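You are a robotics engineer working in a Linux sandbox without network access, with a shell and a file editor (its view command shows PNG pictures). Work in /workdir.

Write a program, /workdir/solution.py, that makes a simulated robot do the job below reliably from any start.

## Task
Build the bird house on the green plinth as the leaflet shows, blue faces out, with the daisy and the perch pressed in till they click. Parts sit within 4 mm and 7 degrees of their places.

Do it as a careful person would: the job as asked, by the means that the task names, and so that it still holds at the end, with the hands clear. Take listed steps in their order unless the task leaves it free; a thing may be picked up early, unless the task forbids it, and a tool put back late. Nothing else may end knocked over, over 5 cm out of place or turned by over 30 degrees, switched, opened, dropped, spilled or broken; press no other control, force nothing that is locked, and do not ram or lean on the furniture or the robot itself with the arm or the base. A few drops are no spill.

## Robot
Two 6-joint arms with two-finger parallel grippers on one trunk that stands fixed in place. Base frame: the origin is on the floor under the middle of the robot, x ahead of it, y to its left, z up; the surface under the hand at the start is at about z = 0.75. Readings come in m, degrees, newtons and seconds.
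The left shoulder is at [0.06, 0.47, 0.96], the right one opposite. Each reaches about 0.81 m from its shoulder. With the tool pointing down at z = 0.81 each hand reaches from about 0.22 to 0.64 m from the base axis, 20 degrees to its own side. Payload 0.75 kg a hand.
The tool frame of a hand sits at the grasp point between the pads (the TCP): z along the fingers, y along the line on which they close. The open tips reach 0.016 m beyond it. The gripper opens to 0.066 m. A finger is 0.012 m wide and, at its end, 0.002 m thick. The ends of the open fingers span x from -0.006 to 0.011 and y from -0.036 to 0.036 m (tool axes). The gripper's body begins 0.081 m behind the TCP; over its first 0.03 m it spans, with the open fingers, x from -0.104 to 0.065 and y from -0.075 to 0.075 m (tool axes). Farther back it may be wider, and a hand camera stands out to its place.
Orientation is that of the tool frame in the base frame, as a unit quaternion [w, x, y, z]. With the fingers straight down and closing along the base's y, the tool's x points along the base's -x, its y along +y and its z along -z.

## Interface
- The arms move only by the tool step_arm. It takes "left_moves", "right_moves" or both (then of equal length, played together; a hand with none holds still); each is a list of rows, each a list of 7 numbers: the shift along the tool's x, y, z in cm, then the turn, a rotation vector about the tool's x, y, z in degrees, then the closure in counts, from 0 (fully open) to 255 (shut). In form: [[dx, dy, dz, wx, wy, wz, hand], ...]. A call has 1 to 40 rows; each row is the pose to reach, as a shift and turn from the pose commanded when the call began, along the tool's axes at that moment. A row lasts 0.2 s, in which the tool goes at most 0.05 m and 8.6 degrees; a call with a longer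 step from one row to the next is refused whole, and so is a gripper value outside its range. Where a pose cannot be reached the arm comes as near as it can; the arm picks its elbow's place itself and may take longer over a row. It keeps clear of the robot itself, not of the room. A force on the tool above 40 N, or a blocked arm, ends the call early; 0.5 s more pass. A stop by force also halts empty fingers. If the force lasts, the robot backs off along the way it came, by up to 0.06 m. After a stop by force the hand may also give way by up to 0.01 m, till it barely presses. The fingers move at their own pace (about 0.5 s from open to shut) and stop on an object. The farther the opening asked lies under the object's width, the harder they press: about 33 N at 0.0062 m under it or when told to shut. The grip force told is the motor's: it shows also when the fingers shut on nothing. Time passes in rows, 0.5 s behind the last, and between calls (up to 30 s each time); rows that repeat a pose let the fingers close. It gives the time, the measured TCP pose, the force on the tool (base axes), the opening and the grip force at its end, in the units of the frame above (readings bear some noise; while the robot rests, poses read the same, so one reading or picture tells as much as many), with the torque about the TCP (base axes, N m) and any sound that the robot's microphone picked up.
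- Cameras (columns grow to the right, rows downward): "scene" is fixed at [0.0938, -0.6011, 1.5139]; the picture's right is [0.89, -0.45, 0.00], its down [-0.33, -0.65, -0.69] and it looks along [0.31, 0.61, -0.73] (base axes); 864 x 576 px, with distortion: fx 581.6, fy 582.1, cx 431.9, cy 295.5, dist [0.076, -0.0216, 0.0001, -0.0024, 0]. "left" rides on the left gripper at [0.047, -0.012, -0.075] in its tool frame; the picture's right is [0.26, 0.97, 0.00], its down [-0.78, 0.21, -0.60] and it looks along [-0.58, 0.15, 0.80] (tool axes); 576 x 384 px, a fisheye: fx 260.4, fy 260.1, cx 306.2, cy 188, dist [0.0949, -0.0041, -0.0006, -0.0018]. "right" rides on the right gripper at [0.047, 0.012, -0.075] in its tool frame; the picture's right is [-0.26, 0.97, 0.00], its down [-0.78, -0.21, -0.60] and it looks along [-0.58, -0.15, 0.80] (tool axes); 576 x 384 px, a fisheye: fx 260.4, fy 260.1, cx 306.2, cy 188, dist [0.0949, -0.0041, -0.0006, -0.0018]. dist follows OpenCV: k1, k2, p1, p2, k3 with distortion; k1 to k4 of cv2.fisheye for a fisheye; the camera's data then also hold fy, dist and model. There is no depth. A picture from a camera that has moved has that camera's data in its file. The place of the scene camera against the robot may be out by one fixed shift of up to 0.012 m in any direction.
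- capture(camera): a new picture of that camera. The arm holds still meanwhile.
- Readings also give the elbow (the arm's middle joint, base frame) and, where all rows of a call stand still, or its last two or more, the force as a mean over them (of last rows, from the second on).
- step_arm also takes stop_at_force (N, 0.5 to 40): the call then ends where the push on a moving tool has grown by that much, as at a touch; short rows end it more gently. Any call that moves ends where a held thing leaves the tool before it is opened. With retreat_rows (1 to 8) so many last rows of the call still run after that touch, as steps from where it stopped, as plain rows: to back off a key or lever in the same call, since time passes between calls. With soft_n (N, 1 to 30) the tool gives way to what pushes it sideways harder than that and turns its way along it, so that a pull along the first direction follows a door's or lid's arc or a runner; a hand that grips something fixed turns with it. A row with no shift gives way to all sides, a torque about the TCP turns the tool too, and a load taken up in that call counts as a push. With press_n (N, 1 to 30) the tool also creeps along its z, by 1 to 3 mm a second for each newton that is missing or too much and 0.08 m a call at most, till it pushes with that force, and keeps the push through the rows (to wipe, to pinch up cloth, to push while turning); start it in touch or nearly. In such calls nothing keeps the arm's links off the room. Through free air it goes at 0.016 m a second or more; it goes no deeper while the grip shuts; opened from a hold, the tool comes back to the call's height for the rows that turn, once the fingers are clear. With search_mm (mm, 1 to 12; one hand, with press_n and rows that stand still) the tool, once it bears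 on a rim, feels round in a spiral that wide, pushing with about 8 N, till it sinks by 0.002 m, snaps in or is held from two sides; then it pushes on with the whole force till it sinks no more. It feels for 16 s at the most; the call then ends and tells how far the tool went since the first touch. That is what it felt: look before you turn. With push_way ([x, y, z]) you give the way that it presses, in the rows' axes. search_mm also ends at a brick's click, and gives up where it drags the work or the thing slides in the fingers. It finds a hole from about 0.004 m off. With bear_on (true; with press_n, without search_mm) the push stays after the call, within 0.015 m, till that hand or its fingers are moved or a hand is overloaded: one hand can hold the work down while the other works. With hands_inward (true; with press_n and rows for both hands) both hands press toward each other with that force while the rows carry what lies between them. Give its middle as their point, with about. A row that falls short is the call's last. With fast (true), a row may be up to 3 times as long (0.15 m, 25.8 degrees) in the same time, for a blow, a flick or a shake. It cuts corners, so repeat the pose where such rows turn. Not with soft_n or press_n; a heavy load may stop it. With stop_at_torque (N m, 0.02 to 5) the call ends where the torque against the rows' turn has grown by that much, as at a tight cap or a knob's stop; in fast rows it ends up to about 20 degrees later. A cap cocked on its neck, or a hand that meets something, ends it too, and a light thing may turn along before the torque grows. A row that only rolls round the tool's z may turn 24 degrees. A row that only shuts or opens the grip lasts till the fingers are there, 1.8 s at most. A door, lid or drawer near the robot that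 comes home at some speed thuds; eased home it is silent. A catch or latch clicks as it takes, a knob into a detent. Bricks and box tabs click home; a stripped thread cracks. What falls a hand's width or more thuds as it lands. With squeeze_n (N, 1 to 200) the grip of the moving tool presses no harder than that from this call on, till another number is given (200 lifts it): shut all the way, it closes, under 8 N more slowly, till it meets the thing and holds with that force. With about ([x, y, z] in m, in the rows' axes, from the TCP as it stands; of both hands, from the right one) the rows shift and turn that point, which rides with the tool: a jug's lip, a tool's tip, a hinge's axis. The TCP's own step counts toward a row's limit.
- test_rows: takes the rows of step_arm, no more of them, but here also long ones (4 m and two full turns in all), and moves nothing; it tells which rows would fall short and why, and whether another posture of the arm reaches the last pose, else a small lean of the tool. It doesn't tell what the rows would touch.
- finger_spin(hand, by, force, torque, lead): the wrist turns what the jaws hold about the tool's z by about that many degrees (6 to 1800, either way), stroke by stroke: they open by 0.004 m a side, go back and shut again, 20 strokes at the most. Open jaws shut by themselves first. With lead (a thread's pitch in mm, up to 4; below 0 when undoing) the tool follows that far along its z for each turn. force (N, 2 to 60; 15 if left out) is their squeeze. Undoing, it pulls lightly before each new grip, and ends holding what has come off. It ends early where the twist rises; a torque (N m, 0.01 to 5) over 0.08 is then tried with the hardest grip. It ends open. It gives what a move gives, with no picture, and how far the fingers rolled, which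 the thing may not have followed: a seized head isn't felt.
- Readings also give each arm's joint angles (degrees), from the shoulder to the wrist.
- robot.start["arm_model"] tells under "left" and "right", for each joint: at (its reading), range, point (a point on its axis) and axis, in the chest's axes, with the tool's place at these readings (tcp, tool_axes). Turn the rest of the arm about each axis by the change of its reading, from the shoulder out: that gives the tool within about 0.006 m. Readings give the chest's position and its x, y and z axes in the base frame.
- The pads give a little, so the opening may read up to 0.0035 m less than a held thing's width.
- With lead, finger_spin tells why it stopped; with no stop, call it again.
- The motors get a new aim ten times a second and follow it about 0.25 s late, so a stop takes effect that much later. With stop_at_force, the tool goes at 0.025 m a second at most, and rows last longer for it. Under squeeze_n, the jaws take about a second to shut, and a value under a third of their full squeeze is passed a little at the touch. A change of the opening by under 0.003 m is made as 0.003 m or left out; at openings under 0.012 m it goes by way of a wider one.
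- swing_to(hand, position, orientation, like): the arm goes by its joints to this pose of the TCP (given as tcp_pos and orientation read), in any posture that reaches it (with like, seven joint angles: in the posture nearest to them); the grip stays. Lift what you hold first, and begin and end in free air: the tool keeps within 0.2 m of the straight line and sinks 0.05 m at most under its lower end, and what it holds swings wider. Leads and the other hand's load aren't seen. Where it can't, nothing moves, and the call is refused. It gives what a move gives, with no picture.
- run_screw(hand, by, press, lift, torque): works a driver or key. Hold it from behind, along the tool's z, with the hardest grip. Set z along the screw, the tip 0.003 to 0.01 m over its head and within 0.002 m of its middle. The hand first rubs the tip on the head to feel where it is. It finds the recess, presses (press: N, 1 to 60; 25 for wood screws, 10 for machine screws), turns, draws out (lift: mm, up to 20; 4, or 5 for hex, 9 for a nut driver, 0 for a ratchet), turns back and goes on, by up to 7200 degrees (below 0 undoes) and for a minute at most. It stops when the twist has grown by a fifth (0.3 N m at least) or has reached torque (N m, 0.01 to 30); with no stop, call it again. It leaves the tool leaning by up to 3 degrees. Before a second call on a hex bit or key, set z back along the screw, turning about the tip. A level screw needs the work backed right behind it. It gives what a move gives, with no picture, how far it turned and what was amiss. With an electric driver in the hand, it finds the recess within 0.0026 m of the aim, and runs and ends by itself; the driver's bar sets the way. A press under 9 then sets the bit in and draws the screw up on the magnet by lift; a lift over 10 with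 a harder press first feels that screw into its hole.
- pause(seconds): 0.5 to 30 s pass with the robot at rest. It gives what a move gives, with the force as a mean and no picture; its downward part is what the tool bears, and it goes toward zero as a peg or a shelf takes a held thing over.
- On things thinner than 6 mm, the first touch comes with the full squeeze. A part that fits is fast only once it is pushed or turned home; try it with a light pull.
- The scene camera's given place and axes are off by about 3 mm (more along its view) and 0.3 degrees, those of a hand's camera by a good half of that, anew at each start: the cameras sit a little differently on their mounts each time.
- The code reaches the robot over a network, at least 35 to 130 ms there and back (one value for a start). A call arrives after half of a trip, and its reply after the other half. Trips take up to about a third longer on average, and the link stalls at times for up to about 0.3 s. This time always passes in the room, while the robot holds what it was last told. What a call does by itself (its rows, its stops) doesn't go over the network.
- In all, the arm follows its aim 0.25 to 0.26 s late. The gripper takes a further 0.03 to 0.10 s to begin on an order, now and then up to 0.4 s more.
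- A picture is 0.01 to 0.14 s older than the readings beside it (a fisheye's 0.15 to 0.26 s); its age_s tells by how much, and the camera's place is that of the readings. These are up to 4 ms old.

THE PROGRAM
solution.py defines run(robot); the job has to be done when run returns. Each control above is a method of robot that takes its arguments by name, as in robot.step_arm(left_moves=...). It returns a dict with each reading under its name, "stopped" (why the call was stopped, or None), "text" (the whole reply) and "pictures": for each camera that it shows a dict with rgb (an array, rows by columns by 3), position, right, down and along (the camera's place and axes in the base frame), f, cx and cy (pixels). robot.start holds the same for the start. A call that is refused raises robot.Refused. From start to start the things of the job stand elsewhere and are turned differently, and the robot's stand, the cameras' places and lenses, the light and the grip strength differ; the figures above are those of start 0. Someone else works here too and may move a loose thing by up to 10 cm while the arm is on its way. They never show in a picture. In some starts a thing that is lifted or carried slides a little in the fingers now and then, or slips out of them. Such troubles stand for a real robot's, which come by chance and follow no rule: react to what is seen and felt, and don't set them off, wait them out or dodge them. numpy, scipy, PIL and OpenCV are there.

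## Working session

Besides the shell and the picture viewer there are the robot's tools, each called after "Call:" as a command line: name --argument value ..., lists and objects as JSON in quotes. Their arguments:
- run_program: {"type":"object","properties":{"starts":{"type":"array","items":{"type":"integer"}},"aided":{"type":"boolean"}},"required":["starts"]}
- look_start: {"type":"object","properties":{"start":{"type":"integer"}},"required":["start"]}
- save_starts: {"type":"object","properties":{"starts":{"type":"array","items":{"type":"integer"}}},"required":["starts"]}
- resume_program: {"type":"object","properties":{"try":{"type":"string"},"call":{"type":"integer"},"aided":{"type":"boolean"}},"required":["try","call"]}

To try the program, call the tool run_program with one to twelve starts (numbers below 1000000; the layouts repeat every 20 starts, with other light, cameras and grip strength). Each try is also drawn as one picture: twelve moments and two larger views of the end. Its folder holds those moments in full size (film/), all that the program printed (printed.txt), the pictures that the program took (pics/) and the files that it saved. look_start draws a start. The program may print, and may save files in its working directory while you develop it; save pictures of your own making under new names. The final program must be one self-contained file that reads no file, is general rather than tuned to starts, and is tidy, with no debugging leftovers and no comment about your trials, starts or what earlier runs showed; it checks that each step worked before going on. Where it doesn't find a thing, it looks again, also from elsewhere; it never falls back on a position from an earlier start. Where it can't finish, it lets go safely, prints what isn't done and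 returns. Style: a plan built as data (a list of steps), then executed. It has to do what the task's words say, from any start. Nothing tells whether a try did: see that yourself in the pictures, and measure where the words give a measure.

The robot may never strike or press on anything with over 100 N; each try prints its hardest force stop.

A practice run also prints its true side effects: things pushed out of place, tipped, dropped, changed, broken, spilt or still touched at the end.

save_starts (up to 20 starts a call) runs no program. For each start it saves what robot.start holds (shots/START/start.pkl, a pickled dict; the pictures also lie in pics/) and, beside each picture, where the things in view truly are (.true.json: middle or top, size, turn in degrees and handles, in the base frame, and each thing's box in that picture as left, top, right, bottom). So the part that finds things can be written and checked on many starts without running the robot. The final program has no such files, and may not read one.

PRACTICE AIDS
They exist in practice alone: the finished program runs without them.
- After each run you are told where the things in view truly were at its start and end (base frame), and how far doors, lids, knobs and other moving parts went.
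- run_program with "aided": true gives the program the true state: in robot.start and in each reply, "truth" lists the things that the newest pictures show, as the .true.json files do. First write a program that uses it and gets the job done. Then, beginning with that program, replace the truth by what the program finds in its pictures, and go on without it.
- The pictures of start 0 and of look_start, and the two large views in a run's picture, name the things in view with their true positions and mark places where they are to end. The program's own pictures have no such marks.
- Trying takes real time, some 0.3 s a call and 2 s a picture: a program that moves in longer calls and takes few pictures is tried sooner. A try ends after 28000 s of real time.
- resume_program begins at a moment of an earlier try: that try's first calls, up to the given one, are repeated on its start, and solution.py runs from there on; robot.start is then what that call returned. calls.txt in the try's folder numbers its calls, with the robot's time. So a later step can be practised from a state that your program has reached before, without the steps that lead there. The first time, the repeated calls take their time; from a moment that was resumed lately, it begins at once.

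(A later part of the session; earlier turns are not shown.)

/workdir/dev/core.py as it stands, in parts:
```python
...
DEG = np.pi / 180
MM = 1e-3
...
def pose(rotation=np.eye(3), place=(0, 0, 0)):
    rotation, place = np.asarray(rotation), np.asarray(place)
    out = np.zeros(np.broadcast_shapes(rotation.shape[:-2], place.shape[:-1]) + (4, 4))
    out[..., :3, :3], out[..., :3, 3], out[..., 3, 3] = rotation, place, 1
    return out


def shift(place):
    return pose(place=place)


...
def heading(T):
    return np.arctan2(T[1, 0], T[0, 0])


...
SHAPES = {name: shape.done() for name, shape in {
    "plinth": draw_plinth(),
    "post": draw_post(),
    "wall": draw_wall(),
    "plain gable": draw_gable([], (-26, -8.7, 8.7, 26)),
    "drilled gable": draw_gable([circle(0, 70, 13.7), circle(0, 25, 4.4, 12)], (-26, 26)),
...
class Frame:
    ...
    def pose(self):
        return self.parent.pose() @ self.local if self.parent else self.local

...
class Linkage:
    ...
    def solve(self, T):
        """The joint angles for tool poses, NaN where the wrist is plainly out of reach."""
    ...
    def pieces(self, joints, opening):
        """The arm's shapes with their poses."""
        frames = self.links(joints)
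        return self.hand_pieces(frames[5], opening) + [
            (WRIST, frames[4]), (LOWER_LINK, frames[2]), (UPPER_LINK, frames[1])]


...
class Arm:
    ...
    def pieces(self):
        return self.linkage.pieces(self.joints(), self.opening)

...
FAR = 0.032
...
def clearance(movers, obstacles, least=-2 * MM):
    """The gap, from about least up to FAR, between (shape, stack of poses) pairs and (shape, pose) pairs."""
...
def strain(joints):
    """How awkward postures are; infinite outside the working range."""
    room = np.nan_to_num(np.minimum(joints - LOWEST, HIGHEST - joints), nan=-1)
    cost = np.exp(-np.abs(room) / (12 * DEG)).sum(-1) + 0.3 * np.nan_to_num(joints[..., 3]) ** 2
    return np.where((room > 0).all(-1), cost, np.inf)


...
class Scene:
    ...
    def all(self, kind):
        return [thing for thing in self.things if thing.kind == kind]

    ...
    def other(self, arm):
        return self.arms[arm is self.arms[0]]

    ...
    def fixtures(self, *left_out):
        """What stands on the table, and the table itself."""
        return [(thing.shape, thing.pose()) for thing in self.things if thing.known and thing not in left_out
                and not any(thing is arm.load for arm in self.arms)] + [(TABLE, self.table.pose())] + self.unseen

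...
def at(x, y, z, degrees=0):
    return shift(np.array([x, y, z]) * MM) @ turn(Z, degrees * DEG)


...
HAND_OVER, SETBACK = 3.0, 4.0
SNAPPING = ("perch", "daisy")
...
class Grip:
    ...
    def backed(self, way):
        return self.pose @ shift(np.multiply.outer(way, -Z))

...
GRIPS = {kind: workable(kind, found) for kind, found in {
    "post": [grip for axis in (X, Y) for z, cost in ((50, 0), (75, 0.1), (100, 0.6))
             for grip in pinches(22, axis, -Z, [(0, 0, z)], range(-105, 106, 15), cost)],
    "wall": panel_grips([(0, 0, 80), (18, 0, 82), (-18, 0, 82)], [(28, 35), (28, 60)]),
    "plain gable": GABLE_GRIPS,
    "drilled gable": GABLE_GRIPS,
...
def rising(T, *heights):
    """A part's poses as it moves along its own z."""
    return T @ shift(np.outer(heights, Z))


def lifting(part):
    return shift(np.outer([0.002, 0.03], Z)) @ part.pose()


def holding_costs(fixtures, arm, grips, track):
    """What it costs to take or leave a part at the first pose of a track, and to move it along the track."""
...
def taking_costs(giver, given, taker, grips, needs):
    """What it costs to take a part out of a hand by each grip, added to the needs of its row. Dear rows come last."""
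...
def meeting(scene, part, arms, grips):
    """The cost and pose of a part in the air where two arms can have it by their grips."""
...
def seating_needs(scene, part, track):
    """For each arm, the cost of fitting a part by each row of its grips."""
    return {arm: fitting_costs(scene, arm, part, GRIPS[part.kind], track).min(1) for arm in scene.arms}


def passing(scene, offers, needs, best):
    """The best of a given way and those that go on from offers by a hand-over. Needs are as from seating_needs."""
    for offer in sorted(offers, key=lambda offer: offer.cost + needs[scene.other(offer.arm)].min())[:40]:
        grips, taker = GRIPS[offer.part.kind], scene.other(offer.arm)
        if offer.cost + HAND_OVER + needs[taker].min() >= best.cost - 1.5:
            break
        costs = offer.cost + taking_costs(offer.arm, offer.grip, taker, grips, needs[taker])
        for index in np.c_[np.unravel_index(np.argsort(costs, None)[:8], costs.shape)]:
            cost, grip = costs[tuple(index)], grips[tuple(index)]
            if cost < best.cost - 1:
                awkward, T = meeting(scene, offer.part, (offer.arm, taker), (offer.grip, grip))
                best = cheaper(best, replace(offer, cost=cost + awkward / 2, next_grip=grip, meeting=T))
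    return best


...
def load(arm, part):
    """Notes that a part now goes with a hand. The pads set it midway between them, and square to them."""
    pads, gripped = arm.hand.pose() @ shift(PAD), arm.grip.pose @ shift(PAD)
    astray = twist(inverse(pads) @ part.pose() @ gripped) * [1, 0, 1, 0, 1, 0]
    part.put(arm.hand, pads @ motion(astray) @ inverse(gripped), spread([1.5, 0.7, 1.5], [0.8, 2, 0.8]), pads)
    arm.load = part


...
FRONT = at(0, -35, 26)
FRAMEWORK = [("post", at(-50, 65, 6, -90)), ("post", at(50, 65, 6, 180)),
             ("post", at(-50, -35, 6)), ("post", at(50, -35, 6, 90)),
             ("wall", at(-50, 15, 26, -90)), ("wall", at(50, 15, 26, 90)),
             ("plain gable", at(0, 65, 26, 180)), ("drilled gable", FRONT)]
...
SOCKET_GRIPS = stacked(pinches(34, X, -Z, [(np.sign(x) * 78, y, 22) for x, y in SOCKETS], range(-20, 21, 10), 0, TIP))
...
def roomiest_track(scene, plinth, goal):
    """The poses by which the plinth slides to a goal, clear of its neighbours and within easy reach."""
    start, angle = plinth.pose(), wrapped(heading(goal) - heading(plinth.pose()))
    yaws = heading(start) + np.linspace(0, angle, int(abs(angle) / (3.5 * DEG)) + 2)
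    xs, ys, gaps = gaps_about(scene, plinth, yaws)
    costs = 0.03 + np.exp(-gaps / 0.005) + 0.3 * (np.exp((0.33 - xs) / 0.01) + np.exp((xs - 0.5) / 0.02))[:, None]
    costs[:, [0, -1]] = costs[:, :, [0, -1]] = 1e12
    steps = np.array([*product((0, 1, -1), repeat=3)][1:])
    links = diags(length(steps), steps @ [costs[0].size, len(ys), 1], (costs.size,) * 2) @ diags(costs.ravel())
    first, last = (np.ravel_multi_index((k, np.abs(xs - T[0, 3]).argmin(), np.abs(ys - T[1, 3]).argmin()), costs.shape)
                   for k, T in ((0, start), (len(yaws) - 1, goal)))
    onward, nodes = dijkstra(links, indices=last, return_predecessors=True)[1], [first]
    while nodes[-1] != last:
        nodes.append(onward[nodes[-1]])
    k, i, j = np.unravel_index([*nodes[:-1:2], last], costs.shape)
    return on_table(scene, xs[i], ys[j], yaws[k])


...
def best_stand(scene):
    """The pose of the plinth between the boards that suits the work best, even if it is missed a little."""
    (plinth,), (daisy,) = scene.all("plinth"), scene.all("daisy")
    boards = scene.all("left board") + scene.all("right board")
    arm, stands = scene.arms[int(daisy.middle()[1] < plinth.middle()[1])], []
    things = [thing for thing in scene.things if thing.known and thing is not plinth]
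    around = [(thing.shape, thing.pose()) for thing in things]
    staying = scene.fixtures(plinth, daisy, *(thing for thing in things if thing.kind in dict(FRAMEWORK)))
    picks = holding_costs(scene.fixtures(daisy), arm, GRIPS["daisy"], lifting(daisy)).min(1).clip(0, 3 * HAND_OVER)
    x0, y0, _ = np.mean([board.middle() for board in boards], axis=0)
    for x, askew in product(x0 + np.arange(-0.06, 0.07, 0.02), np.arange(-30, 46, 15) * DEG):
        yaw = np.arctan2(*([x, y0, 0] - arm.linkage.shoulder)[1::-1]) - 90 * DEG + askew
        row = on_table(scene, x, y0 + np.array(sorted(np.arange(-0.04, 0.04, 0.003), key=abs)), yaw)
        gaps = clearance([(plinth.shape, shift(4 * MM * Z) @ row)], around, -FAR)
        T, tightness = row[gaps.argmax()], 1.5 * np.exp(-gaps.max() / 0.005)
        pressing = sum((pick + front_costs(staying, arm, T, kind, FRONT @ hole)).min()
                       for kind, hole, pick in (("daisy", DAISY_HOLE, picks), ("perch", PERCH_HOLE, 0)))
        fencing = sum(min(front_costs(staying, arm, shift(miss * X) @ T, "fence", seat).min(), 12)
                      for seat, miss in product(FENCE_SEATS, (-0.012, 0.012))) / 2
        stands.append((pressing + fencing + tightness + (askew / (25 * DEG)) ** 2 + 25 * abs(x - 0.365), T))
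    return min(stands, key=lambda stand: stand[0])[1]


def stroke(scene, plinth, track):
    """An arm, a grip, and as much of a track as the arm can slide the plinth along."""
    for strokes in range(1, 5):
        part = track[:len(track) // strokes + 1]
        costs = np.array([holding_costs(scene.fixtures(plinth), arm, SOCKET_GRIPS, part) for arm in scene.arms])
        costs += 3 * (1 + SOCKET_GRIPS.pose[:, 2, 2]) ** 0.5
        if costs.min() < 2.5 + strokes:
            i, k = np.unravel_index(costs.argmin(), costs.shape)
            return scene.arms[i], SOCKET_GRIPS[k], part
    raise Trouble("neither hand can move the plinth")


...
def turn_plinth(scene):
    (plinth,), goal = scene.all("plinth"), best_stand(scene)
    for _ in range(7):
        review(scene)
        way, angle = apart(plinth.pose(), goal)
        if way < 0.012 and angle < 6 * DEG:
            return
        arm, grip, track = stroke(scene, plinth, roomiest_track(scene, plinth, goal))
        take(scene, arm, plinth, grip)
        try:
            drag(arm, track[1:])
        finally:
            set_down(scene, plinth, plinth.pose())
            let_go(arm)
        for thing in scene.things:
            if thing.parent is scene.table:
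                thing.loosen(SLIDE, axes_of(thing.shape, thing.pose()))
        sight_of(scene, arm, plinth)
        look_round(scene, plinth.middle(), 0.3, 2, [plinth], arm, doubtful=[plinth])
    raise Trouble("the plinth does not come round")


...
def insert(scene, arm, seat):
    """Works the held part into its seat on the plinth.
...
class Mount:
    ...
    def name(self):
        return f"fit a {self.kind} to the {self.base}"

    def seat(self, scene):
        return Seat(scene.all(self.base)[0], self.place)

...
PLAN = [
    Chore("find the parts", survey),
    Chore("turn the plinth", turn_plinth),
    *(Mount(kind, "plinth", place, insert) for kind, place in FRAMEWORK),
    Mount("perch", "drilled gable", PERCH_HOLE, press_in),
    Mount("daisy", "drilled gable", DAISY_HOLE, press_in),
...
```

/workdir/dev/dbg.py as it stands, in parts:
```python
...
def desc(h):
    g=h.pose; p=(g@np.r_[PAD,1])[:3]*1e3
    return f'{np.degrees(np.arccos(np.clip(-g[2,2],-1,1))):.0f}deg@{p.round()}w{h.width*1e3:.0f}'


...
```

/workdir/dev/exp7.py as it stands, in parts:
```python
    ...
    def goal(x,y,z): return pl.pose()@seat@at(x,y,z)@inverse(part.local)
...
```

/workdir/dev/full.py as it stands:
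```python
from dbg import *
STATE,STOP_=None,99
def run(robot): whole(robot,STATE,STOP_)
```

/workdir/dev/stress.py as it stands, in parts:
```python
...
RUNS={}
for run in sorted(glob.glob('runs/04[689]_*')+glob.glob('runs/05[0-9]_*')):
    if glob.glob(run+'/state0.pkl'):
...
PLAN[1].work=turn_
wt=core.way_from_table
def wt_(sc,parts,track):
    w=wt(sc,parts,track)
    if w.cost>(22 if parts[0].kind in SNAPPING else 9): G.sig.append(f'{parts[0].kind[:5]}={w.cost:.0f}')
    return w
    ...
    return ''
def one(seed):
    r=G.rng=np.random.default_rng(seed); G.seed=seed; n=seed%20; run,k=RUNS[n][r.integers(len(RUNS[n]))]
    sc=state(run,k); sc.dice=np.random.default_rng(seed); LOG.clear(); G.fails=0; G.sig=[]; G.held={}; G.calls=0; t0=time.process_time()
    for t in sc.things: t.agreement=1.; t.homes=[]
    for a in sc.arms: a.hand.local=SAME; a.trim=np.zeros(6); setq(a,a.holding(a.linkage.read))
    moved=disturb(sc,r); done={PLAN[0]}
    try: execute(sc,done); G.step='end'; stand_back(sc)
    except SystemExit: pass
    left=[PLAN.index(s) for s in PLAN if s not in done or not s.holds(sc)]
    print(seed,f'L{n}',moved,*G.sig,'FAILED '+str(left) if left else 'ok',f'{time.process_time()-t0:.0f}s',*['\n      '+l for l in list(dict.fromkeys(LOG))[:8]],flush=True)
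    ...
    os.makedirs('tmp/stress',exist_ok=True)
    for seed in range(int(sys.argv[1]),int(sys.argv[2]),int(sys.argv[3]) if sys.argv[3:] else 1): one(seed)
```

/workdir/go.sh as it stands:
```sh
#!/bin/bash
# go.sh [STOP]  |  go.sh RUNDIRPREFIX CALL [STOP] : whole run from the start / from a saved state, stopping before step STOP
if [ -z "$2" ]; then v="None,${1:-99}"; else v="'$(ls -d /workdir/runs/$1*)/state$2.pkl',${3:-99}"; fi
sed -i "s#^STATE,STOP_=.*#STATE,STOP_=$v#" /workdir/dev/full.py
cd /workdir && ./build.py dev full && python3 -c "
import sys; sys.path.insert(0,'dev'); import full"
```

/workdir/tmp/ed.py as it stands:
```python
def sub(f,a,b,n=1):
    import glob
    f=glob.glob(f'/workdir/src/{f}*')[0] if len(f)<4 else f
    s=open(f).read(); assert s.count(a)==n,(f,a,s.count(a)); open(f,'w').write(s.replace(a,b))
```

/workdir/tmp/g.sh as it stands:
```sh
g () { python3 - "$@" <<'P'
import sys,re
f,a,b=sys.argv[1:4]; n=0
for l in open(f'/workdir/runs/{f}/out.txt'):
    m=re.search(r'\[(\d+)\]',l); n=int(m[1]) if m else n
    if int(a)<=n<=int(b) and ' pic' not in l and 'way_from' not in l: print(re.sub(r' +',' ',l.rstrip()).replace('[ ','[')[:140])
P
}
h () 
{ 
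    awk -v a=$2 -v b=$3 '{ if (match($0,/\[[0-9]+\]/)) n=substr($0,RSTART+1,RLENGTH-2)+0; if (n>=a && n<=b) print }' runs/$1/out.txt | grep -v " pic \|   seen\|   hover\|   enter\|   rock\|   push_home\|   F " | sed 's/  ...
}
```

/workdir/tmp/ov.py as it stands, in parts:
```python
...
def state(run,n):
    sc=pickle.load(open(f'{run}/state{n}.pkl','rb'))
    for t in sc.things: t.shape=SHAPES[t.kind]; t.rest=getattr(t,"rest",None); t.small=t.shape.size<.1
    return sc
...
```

```bash
cd /workdir; . tmp/g.sh; h 061_start218 0 300 | tail -32; for s in 184 215; do grep -B4 -A8 '^!!!' runs/061_start$s/out.txt | grep -v " pic " | sed 's/  */ /g' | cut -c1-140; done
```

```text
 final 0.2mm 0.3deg 
=== [188] 484s step 3 fit a post to the plinth cpu 126
 [188] 485s way_from_table (0s) 2.1 left 30deg@[0. 0. 100.]w22 > None
 [201] 498s pick_up (14s) [0.03 0.24 -0.12]mm [-0.17 -0.04 -0.02]deg w21.1
 [201] 498s way_from_hand (0s) 1.6 left 30deg@[0. -1. 100.]w22 > None
 final 0.1mm 0.3deg 
=== [228] 533s step 4 fit a post to the plinth cpu 131
 [228] 534s way_from_table (0s) 1.9 left 30deg@[-0. 0. 75.]w22 > None
 [242] 548s pick_up (15s) [1.18 0.44 -0.35]mm [0.3 -0.21 -0.14]deg w21.1
 [242] 548s way_from_hand (0s) 1.3 left 30deg@[-1. -0. 75.]w22 > None
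 final 0.1mm 0.1deg 
=== [290] 617s step 5 fit a post to the plinth cpu 137
 [290] 618s way_from_table (1s) inf 
!!! [290] 618s no hand can take the post
 [290] 618s recover
=== [290] 618s step 5 fit a post to the plinth cpu 139
 [290] 620s way_from_table (2s) inf 
!!! [290] 620s no hand can take the post
 [290] 620s recover
=== [290] 620s step 5 fit a post to the plinth cpu 140
 [290] 621s way_from_table (1s) inf 
!!! [290] 621s no hand can take the post
 [290] 621s recover
=== [290] 622s step 5 fit a post to the plinth cpu 142
 [290] 623s way_from_table (1s) inf 
!!! [290] 623s no hand can take the post
 [290] 623s recover
=== [290] 623s step 5 fit a post to the plinth cpu 143
 [290] 625s way_from_table (2s) inf 
!!! [290] 625s no hand can take the post
 [290] 625s recover
=== [290] 625s step 5 fit a post to the plinth cpu 145
 [529] 981s way_from_table (4s) 16.8 right 90deg@[ 1. 5. 19.]w11 > 90deg@[-5. 0. 24.]w49
 [541] 997s pick_up failed: the perch is not where it was
!!! [541] 997s the perch is not where it was
 [541] 997s recover
 [555] 1011s is_there (12s) perch True
=== [555] 1011s step 10 fit a perch to the drilled gable cpu 171
 [555] 1016s way_from_table (5s) 21.5 right 90deg@[ 0. 5. 24.]w49 > 120deg@[ 2. -3. 15.]w11
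=== [608] 1122s step 11 fit a daisy to the drilled gable cpu 170
 [608] 1123s way_from_table (0s) 9.6 right 20deg@[ 1. -2. 19.]w49 > None
 [613] 1130s pick_up failed: the daisy is not where it was
!!! [613] 1130s the daisy is not where it was
 [613] 1130s recover
 [623] 1140s is_there (10s) daisy True
=== [623] 1140s step 11 fit a daisy to the drilled gable cpu 174
 [623] 1140s way_from_table (0s) 9.7 right 20deg@[ 1. 2. 19.]w49 > None
```

```bash
cd /workdir; cat > tmp/d218.py <<'E'
import sys,re; sys.path[:0]=['dev','tmp']
from ov import *
import core
from dbg import desc
np.set_printoptions(precision=1,suppress=True,linewidth=220)
sc=state('runs/061_start218',290)
step=PLAN[5]; seat=step.seat(sc); track=rising(seat.pose(),0,.01,.032)
part=[p for p in sc.all('post') if p.parent is not seat.base][0]; G=GRIPS['post']
print('part',part.pose()[:3,3]*1e3,'seat',seat.pose()[:3,3]*1e3,heading(seat.pose())/DEG, heading(part.pose())/DEG)
needs=seating_needs(sc,part,track)
for arm in sc.arms:
    p=holding_costs(sc.fixtures(part),arm,G,lifting(part))
    print(arm.name,'pick',[(desc(G[i,0]),round(p[i,0],1)) for i in np.argsort(p[:,0])[:8] if np.isfinite(p[i,0])],np.isfinite(p).sum())
    n=needs[arm]; print(arm.name,'fit',[(desc(G[i,0]),round(n[i],1)) for i in np.argsort(n)[:8] if np.isfinite(n[i])],np.isfinite(n).sum())
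E
python tmp/d218.py
```

```text
part [476.5 153.1 761.2] seat [ 402.9 -149.2  754. ] 68.05286129301984 13.457028165596954
left pick [('15deg@[  0.   0. 100.]w22', np.float64(0.3)), ('15deg@[  0.   0. 100.]w22', np.float64(0.3)), ('15deg@[  0.   0. 100.]w22', np.float64(0.3)), ('30deg@[ -0.   0. 100.]w22', np.float64(0.4)), ('30deg@[  0.   0. 100.]w22', np.float64(0.4)), ('0deg@[  0.   0. 100.]w22', np.float64(0.4)), ('0deg@[  0.   0. 100.]w22', np.float64(0.4)), ('0deg@[  0.   0. 100.]w22', np.float64(0.4))] 54
left fit [] 0
right pick [] 0
right fit [('0deg@[ 0.  0. 75.]w22', np.float64(0.4)), ('0deg@[ 0.  0. 75.]w22', np.float64(0.4)), ('0deg@[ 0.  0. 75.]w22', np.float64(0.4)), ('15deg@[ 0.  0. 75.]w22', np.float64(0.5)), ('0deg@[ 0.  0. 50.]w22', np.float64(0.5)), ('0deg@[ 0.  0. 50.]w22', np.float64(0.5)), ('15deg@[ 0.  0. 75.]w22', np.float64(0.5)), ('0deg@[ 0.  0. 50.]w22', np.float64(0.5))] 64
```

```bash
cd /workdir; cat >> tmp/d218.py <<'E'
L,R=sc.arms
p=holding_costs(sc.fixtures(part),L,G,lifting(part))
print('fit rows',[(desc(G[i,0]),round(float(needs[R][i]),1)) for i in np.argsort(needs[R]) if np.isfinite(needs[R][i])][::3])
for k,i in enumerate(np.argsort(p[:,0])):
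    if not np.isfinite(p[i,0]): break
    c=taking_costs(L,G[i,0],R,G,needs[R]); j=np.argsort(c,None)[:8]
    out=[(desc(G[jj,0]),round(float(c[jj,0]),1),round(float(meeting(sc,part,(L,R),(G[i,0],G[jj,0]))[0]),1)) for jj in j if np.isfinite(c[jj,0])]
    if out: print(k,desc(G[i,0]),round(float(p[i,0]),1),out[:3])
E
python tmp/d218.py | tail -n +6 | sed 's/  */ /g;s/\[ /[/g' | cut -c1-700
```

```text
fit rows [('0deg@[0. 0. 75.]w22', 0.4), ('15deg@[0. 0. 75.]w22', 0.5), ('15deg@[0. 0. 75.]w22', 0.5), ('15deg@[0. 0. 75.]w22', 0.5), ('15deg@[0. 0. 50.]w22', 0.6), ('15deg@[0. 0. 50.]w22', 0.7), ('0deg@[0. 0. 100.]w22', 0.8), ('0deg@[0. 0. 50.]w22', 0.8), ('15deg@[0. 0. 100.]w22', 0.9), ('15deg@[0. 0. 100.]w22', 0.9), ('15deg@[0. 0. 100.]w22', 0.9), ('30deg@[0. 0. 100.]w22', 1.0), ('15deg@[0. 0. 100.]w22', 1.1), ('30deg@[0. 0. 100.]w22', 1.2), ('15deg@[0. 0. 50.]w22', 1.2), ('15deg@[0. 0. 75.]w22', 1.4), ('15deg@[0. 0. 50.]w22', 1.7), ('45deg@[0. 0. 50.]w22', 1.9), ('45deg@[0. 0. 100.]w22', 2.1), ('30deg@[0. 0. 50.]w22', 2.6), ('15deg@[0. 0. 50.]w22', 3.0), ('45deg@[0. 0. 100.]w22', 4.8)]
46 60deg@[0. 0. 50.]w22 2.8 [('45deg@[0. 0. 100.]w22', 8.6, 0.8)]
51 75deg@[0. 0. 75.]w22 16.5 [('0deg@[0. 0. 100.]w22', 5.3, 0.6), ('0deg@[0. 0. 100.]w22', 5.4, 0.8), ('15deg@[0. 0. 100.]w22', 5.6, 0.7)]
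52 60deg@[0. 0. 50.]w22 16.8 [('15deg@[0. 0. 100.]w22', 4.7, 0.7), ('15deg@[0. 0. 100.]w22', 5.2, 0.5), ('0deg@[0. 0. 100.]w22', 5.5, 0.6)]
```

```bash
cd /workdir; python - <<'E'
import sys; sys.path.insert(0,'tmp')
from ed import sub
sub('76','''    for offer in sorted(offers, key=lambda offer: offer.cost + needs[scene.other(offer.arm)].min())[:40]:
        grips, taker = GRIPS[offer.part.kind], scene.other(offer.arm)
        if offer.cost + HAND_OVER + needs[taker].min() >= best.cost - 1.5:
            break
''','''    for rank, offer in enumerate(sorted(offers, key=lambda offer: offer.cost + needs[scene.other(offer.arm)].min())):
        grips, taker = GRIPS[offer.part.kind], scene.other(offer.arm)
        if offer.cost + HAND_OVER + needs[taker].min() >= best.cost - 1.5 - rank / 20:
            break
''')
s=open('dev/stress.py').read()
s=s.replace("def one(seed):","""if os.environ.get('UPTO'): del PLAN[int(os.environ['UPTO']):]
if os.environ.get('ORDER'): PLAN[2:6]=[PLAN[2+int(c)] for c in os.environ['ORDER']]
def one(seed):""")
s=s.replace("if w.cost>(22 if parts[0].kind in SNAPPING else 9)","if w.cost>(22 if parts[0].kind in SNAPPING else float(os.environ.get('DEAR',9)))")
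s=s.replace("    for seed in range(int(sys.argv[1]),int(sys.argv[2]),int(sys.argv[3]) if sys.argv[3:] else 1): one(seed)","    for seed in map(int,sys.argv[1].split(',')) if ',' in sys.argv[1] else range(int(sys.argv[1]),int(sys.argv[2]),int(sys.argv[3]) if sys.argv[3:] else 1): one(seed)")
s=s.replace("glob.glob('runs/05[0-9]_*')","glob.glob('runs/0[5-9][0-9]_*')")
open('dev/stress.py','w').write(s)
E
./go.sh; export OMP_NUM_THREADS=1; S=3018,3038,3058,3004,3024,3006,3026,3014,3001,3013,3019,3015; (UPTO=8 DEAR=3 python dev/stress.py $S > tmp/s_a.txt 2>&1 &) ; UPTO=8 DEAR=3 ORDER=3120 python dev/stress.py $S > tmp/s_b.txt 2>&1; sleep 15; cut -c1-170 tmp/s_a.txt; echo; cut -c1-170 tmp/s_b.txt
```

```text
2611 lines
Still running in the background as job /tmp/bash_jobs.1000/ae43a6af2ac7 (pid 17893).
```

```bash
cd /workdir; sleep 45; cut -c1-170 tmp/s_a.txt; echo; cut -c1-170 tmp/s_b.txt
```

```text
3018 L18 perch moved -31,48 (0.378 -0.112 -26) post=6 po> wall=8 wa> ok 49s
3038 L18  (0.373 -0.104 -28) post=9 po> wall=8 wa> ok 50s
3058 L18 roof moved -31,4 (0.374 -0.112 -28) post=6 po> wall=8 wa> ok 49s
3004 L4  (0.371 -0.113 -27) wall=7 wa> ok 44s
3024 L4 perch moved -49,-24 (0.375 -0.107 -30) wall=7 wa> ok 44s
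3006 L6 roof moved 27,-26 (0.398 -0.031 -23) post=4 wall=5 ok 43s 
      7:HIT left post -4 push_down<push_home<insert
3026 L6  (0.405 -0.038 -24) post=9 po> wall=9 wa> ok 44s
3014 L14 perch moved 8,26 (0.401 -0.023 -13) post=3 wall=3 ok 39s
3001 L1  FAILED [1, 2, 3, 4, 5, 6, 7] 117s 
      1:!!! neither hand can move the plinth
3013 L13  (0.380 +0.134 -17) ok 35s
3019 L19 perch moved 50,-5 (0.419 +0.135 -49) ok 34s
3015 L15 roof moved 51,17 (0.414 +0.071 -52) wall=6 wa> ok 37s

3018 L18 perch moved -31,48 (0.378 -0.112 -26) wall=8 wa> ok 48s
3038 L18  (0.373 -0.104 -28) wall=8 wa> ok 46s
3058 L18 roof moved -31,4 (0.374 -0.112 -28) wall=8 wa> ok 47s
3004 L4  (0.371 -0.113 -27) wall=8 wa> ok 46s
3024 L4 perch moved -49,-24 (0.375 -0.107 -30) wall=8 wa> ok 44s
3006 L6 roof moved 27,-26 (0.398 -0.031 -23) post=3 wall=5 ok 44s 
      7:HIT left post -4 push_down<push_home<insert
3026 L6  (0.405 -0.038 -24) post=4 po> po> wall=9 wa> ok 45s 
      7:HIT right post -4 push_down<push_home<insert 
      7:HIT right post -5 push_down<push_home<insert
3014 L14 perch moved 8,26 (0.401 -0.023 -13) wall=3 ok 40s
3001 L1  FAILED [1, 2, 3, 4, 5, 6, 7] 117s 
      1:!!! neither hand can move the plinth
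3013 L13  (0.380 +0.134 -17) ok 37s
3019 L19 perch moved 50,-5 (0.419 +0.135 -49) ok 34s
3015 L15 roof moved 51,17 (0.414 +0.071 -52) wall=6 wa> ok 37s
```

```bash
cd /workdir; cat > tmp/d1.py <<'E'
import sys,re,pickle; sys.path[:0]=['dev','tmp']
from ov import *
import core, dbg
from dbg import desc
np.set_printoptions(precision=1,suppress=True,linewidth=220)
print([n for n in dir(dbg) if 'sav' in n or 'res' in n])
import inspect; print(inspect.getsource(state))
E
python tmp/d1.py; ls tmp/stress | grep 3001; ls -d runs/0[4-6]*_start* | awk -F'start' '$2%20==1'
```

```text
['press_home', 'press_in', 'resting_poses', 'resume', 'save', 'suppress']
def state(run,n):
    sc=pickle.load(open(f'{run}/state{n}.pkl','rb'))
    for t in sc.things: t.shape=SHAPES[t.kind]; t.rest=getattr(t,"rest",None); t.small=t.shape.size<.1
    return sc

3001_1.pkl
3001_2.pkl
3001_3.pkl
3001_4.pkl
runs/049_start61
runs/051_start81
runs/052_start101
runs/053_start121
runs/054_start141
runs/057_start161
```

```bash
cd /workdir; cat > tmp/d1.py <<'E'
import sys,re,pickle; sys.path[:0]=['dev','tmp']
from ov import *
import core, dbg
from dbg import desc
np.set_printoptions(precision=1,suppress=True,linewidth=220)
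def ld(f):
    sc=pickle.load(open(f,'rb'))
    for t in sc.things: t.shape=SHAPES[t.kind]
    return sc
sc=ld('tmp/stress/3001_1.pkl'); pl,=sc.all('plinth')
f=lambda T:f'({T[0,3]*1e3:.0f} {T[1,3]*1e3:.0f} {heading(T)/DEG:.0f})'
print('plinth',f(pl.pose()),[(t.kind,f(t.pose())) for t in sc.things if t.parent is sc.table])
import inspect
src=inspect.getsource(core.best_stand).replace("    return min(stands","    [print(round(s[0],1),f(s[1]),s[2:]) for s in sorted(stands,key=lambda s:s[0])[:8]]\n    return min(stands").replace("25 * abs(x - 0.365), T))","25 * abs(x - 0.365), T,round(float(pressing),1),round(float(fencing),1),round(float(tightness),1)))")
core.f=f; exec(src,core.__dict__); goal=core.best_stand(sc)
tr=roomiest_track(sc,pl,goal); print([f(T) for T in tr[::3]])
for strokes in range(1,7):
    part=tr[:len(tr)//strokes+1]
    print(strokes,[round(float(holding_costs(sc.fixtures(pl),arm,SOCKET_GRIPS,part).min()),1) for arm in sc.arms])
E
python tmp/d1.py
```

```text
plinth (434 -101 -116) [('plinth', '(434 -101 -116)'), ('roof', '(436 -297 174)'), ('left board', '(401 193 -96)'), ('right board', '(401 -389 -92)'), ('leaflet', '(659 -332 -93)'), ('lamp', '(587 -681 -91)'), ('daisy', '(304 -403 41)'), ('perch', '(383 -457 -102)')]
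8.7 (361 -87 -9) (5.3, 1.9, 0.0)
8.9 (341 -87 -7) (4.7, 2.1, 0.0)
9.3 (421 -90 -74) (4.7, 1.3, 0.5)
9.8 (441 -93 -76) (4.7, 1.4, 0.3)
9.8 (381 -87 -11) (6.3, 1.7, 0.0)
10.3 (361 -93 6) (5.4, 1.5, 0.0)
10.5 (401 -90 -73) (6.4, 1.4, 0.4)
10.6 (361 -84 -24) (5.2, 4.9, 0.1)
['(434 -101 -116)', '(434 -93 -95)', '(442 -93 -75)', '(430 -101 -54)', '(418 -97 -33)', '(394 -89 -12)', '(370 -89 -9)']
1 [inf, inf]
2 [inf, inf]
3 [inf, inf]
4 [inf, 8.1]
5 [inf, 1.8]
6 [inf, 0.8]
```

```bash
cd /workdir; cat >> tmp/d1.py <<'E'
R=sc.arms[1]; part=tr[:len(tr)//3+1]; G=SOCKET_GRIPS
for k in range(len(G.width)):
    g=G[k]; q=R.linkage.solve(np.array([part[0]@g.backed(g.standoff),*(part@g.pose)])); st=strain(q)
    if np.isfinite(st).all():
        pc=R.linkage.pieces(q,np.full(len(q),g.opening))[:5]
        gs={t.kind:round(clearance(pc,[(t.shape,t.pose())],-FAR).min()*1e3) for t in sc.things if t is not pl}
        print(desc(g),st.max().round(1),{k:v for k,v in gs.items() if v<5})
E
python tmp/d1.py | tail -n +17 | sed 's/  */ /g'; for r in 049_start61 051_start81 053_start121 057_start161; do awk '/step 1 /,/step 2 /' runs/$r/out.txt | grep -v " pic " | sed 's/  */ /g' | cut -c1-120 | head -8; done
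```

```text
0deg@[78. 64. 27.]w34 1.3 {'roof': -7}
0deg@[78. 66. 27.]w34 0.8 {'roof': -7, 'leaflet': 3}
10deg@[78. 63. 27.]w34 0.9 {'roof': -7}
10deg@[78. 65. 27.]w34 0.4 {'roof': -7}
20deg@[78. 62. 26.]w34 0.6 {'roof': -7}
20deg@[78. 64. 27.]w34 0.4 {'roof': -7}
10deg@[-78. -37. 27.]w34 1.4 {'post': -3}
10deg@[-78. -35. 27.]w34 1.4 {'post': -3}
20deg@[-78. -38. 26.]w34 1.3 {'post': -5}
20deg@[-78. -36. 27.]w34 1.3 {'post': -5}
20deg@[ 78. -34. 27.]w34 1.2 {'roof': -7}
20deg@[ 78. -32. 26.]w34 0.5 {'roof': -7}
10deg@[ 78. -35. 27.]w34 0.9 {'roof': -5}
10deg@[ 78. -33. 27.]w34 0.3 {'roof': -6}
0deg@[ 78. -36. 27.]w34 0.6 {'roof': -4}
0deg@[ 78. -34. 27.]w34 0.2 {'roof': -4}
10deg@[ 78. -37. 27.]w34 0.5 {'roof': -4}
10deg@[ 78. -35. 27.]w34 0.2 {'roof': -5}
20deg@[ 78. -38. 26.]w34 0.6 {'roof': -4}
20deg@[ 78. -36. 27.]w34 0.5 {'roof': -5}
=== [83] 283s step 1 turn the plinth cpu 63
 [83] 291s best_stand (8s) [ 0.34 -0.08] -22
 [83] 293s stroke (1s) right 0deg@[-78. 66. 27.]w34 [ 0.42 -0.09] 175 -> [ 0.34 -0.08] -137
 [122] 357s stroke (1s) right 10deg@[ 78. -33. 27.]w34 [ 0.34 -0.08] -140 -> [ 0.34 -0.08] -22
=== [166] 421s step 2 fit a post to the plinth cpu 77
=== [86] 257s step 1 turn the plinth cpu 67
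 [86] 261s best_stand (5s) [ 0.34 -0.08] -22
 [86] 262s stroke (1s) right 0deg@[-78. 66. 27.]w34 [ 0.42 -0.09] 175 -> [ 0.34 -0.08] -137
 [125] 306s stroke (0s) right 10deg@[ 78. -33. 27.]w34 [ 0.34 -0.08] -140 -> [ 0.34 -0.08] -22
=== [166] 345s step 2 fit a post to the plinth cpu 78
=== [85] 233s step 1 turn the plinth cpu 58
 [85] 342s best_stand (109s) [ 0.34 -0.09] -7
 [85] 345s stroke (3s) right 0deg@[-78. 66. 27.]w34 [ 0.42 -0.09] 175 -> [ 0.34 -0.09] -130
 [127] 400s stroke (1s) right 10deg@[ 78. -33. 27.]w34 [ 0.34 -0.08] -132 -> [ 0.34 -0.09] -7
=== [170] 444s step 2 fit a post to the plinth cpu 100
=== [85] 307s step 1 turn the plinth cpu 88
 [85] 391s best_stand (84s) [ 0.34 -0.09] -7
 [85] 392s stroke (1s) right 0deg@[-78. 66. 27.]w34 [ 0.42 -0.09] 175 -> [ 0.34 -0.09] -130
 [125] 429s stroke (0s) right 10deg@[ 78. -33. 27.]w34 [ 0.34 -0.08] -132 -> [ 0.34 -0.09] -7
=== [170] 461s step 2 fit a post to the plinth cpu 130
```

```bash
cd /workdir; python - <<'E'
import sys; sys.path.insert(0,'tmp')
from ed import sub
sub('79','''    costs = 0.03 + np.exp(-gaps / 0.005) + 0.3 * (np.exp((0.33 - xs) / 0.01) + np.exp((xs - 0.5) / 0.02))[:, None]
''','''    costs = 0.03 + np.exp(-gaps / 0.005) + 0.3 * (np.exp((0.33 - xs) / 0.01) + np.exp((xs - 0.5) / 0.02))[:, None]
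    costs += np.abs(xs - goal[0, 3])[:, None]
''')
sub('79','for strokes in range(1, 5):','for strokes in (1, 2, 3, 4, 6, 9):')
sub('79','for _ in range(7):','for _ in range(9):')
sub('79','''FRAMEWORK = [("post", at(-50, 65, 6, -90)), ("post", at(50, 65, 6, 180)),
             ("post", at(-50, -35, 6)), ("post", at(50, -35, 6, 90)),
''','''FRAMEWORK = [("post", at(50, -35, 6, 90)), ("post", at(50, 65, 6, 180)),
             ("post", at(-50, -35, 6)), ("post", at(-50, 65, 6, -90)),
''')
s=open('dev/stress.py').read()
s=s.replace("wt=core.way_from_table","""so=core.stroke
def stroke_(sc,pl,tr):
    a,g,part=so(sc,pl,tr)
    if os.environ.get('STROKES'):
        gap=clearance([(pl.shape,shift(4*MM*Z)@part)],[(t.shape,t.pose()) for t in sc.things if t is not pl],-FAR).min()+.0032
        G.sig.append(f'{a.name[0]}{len(part)}/{len(tr)}:g{gap*1e3:.0f}:c{holding_costs(sc.fixtures(pl),a,SOCKET_GRIPS,part).min():.1f}')
    return a,g,part
core.stroke=stroke_
wt=core.way_from_table""",1)
open('dev/stress.py','w').write(s)
E
grep -n "FRAMEWORK" src/*; ./go.sh; export OMP_NUM_THREADS=1; (UPTO=2 STROKES=1 python dev/stress.py 3000 3020 2 > tmp/s_a.txt 2>&1 &) ; UPTO=2 STROKES=1 python dev/stress.py 3001 3020 2 > tmp/s_b.txt 2>&1; sleep 10; cut -c1-170 tmp/s_a.txt tmp/s_b.txt
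```

```text
src/79_plinth.py:6:FRAMEWORK = [("post", at(50, -35, 6, 90)), ("post", at(50, 65, 6, 180)),
src/79_plinth.py:54:    house = [(SHAPES[kind], stand @ place) for kind, place in (("plinth", SAME), *FRAMEWORK)]
src/79_plinth.py:66:    staying = scene.fixtures(plinth, daisy, *(thing for thing in things if thing.kind in dict(FRAMEWORK)))
src/90_plan.py:84:    *(Mount(kind, "plinth", place, insert) for kind, place in FRAMEWORK),
2612 lines
3000 L0 perch moved 25,48 l15/15:g6:c0.7 (0.374 +0.044 -15) ok 27s
3002 L2 perch moved -29,-16 l19/19:g13:c1.4 (0.382 +0.059 -21) ok 28s
3004 L4  r12/12:g1:c0.6 (0.371 -0.113 -27) ok 30s
3006 L6 roof moved 27,-26 r18/18:g18:c0.8 (0.398 -0.031 -23) ok 36s
3008 L8  r14/14:g7:c0.9 (0.356 +0.026 -21) ok 28s
3010 L10  l12/12:g7:c0.8 (0.375 +0.041 -13) ok 31s
3012 L12  l16/16:g9:c1.2 (0.371 +0.011 -17) ok 31s
3014 L14 perch moved 8,26 l14/14:g9:c1.1 (0.401 -0.023 -13) ok 29s
3016 L16  r5/5:g14:c0.5 (0.394 -0.031 -12) ok 28s
3001 L1  r30/30:g4:c2.0 (0.364 -0.089 -12) ok 31s
3003 L3 roof moved -6,25 r18/18:g-2:c1.9 (0.407 +0.043 -23) ok 22s
3005 L5  l13/13:g21:c0.8 (0.370 +0.055 -15) ok 28s
3007 L7  l17/17:g12:c0.9 (0.366 +0.069 -19) ok 27s
3009 L9  r17/17:g1:c1.2 (0.379 +0.058 -19) ok 28s
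3011 L11 plinth moved 56,27 l12/12:g6:c0.5 (0.361 +0.000 -19) ok 33s
3013 L13  l28/28:g15:c0.7 (0.380 +0.134 -17) ok 24s
3015 L15 roof moved 51,17 r9/9:g3:c1.0 (0.414 +0.071 -52) ok 25s
3017 L17 perch moved 11,38 l17/17:g8:c0.7 (0.373 +0.016 -20) ok 30s
3019 L19 perch moved 50,-5 l10/10:g7:c0.7 (0.419 +0.135 -49) ok 23s
```

```bash
cd /workdir; tail -1 tmp/s_a.txt; pgrep -f stress.py
```

```text
3016 L16  r5/5:g14:c0.5 (0.394 -0.031 -12) ok 28s
18034
```

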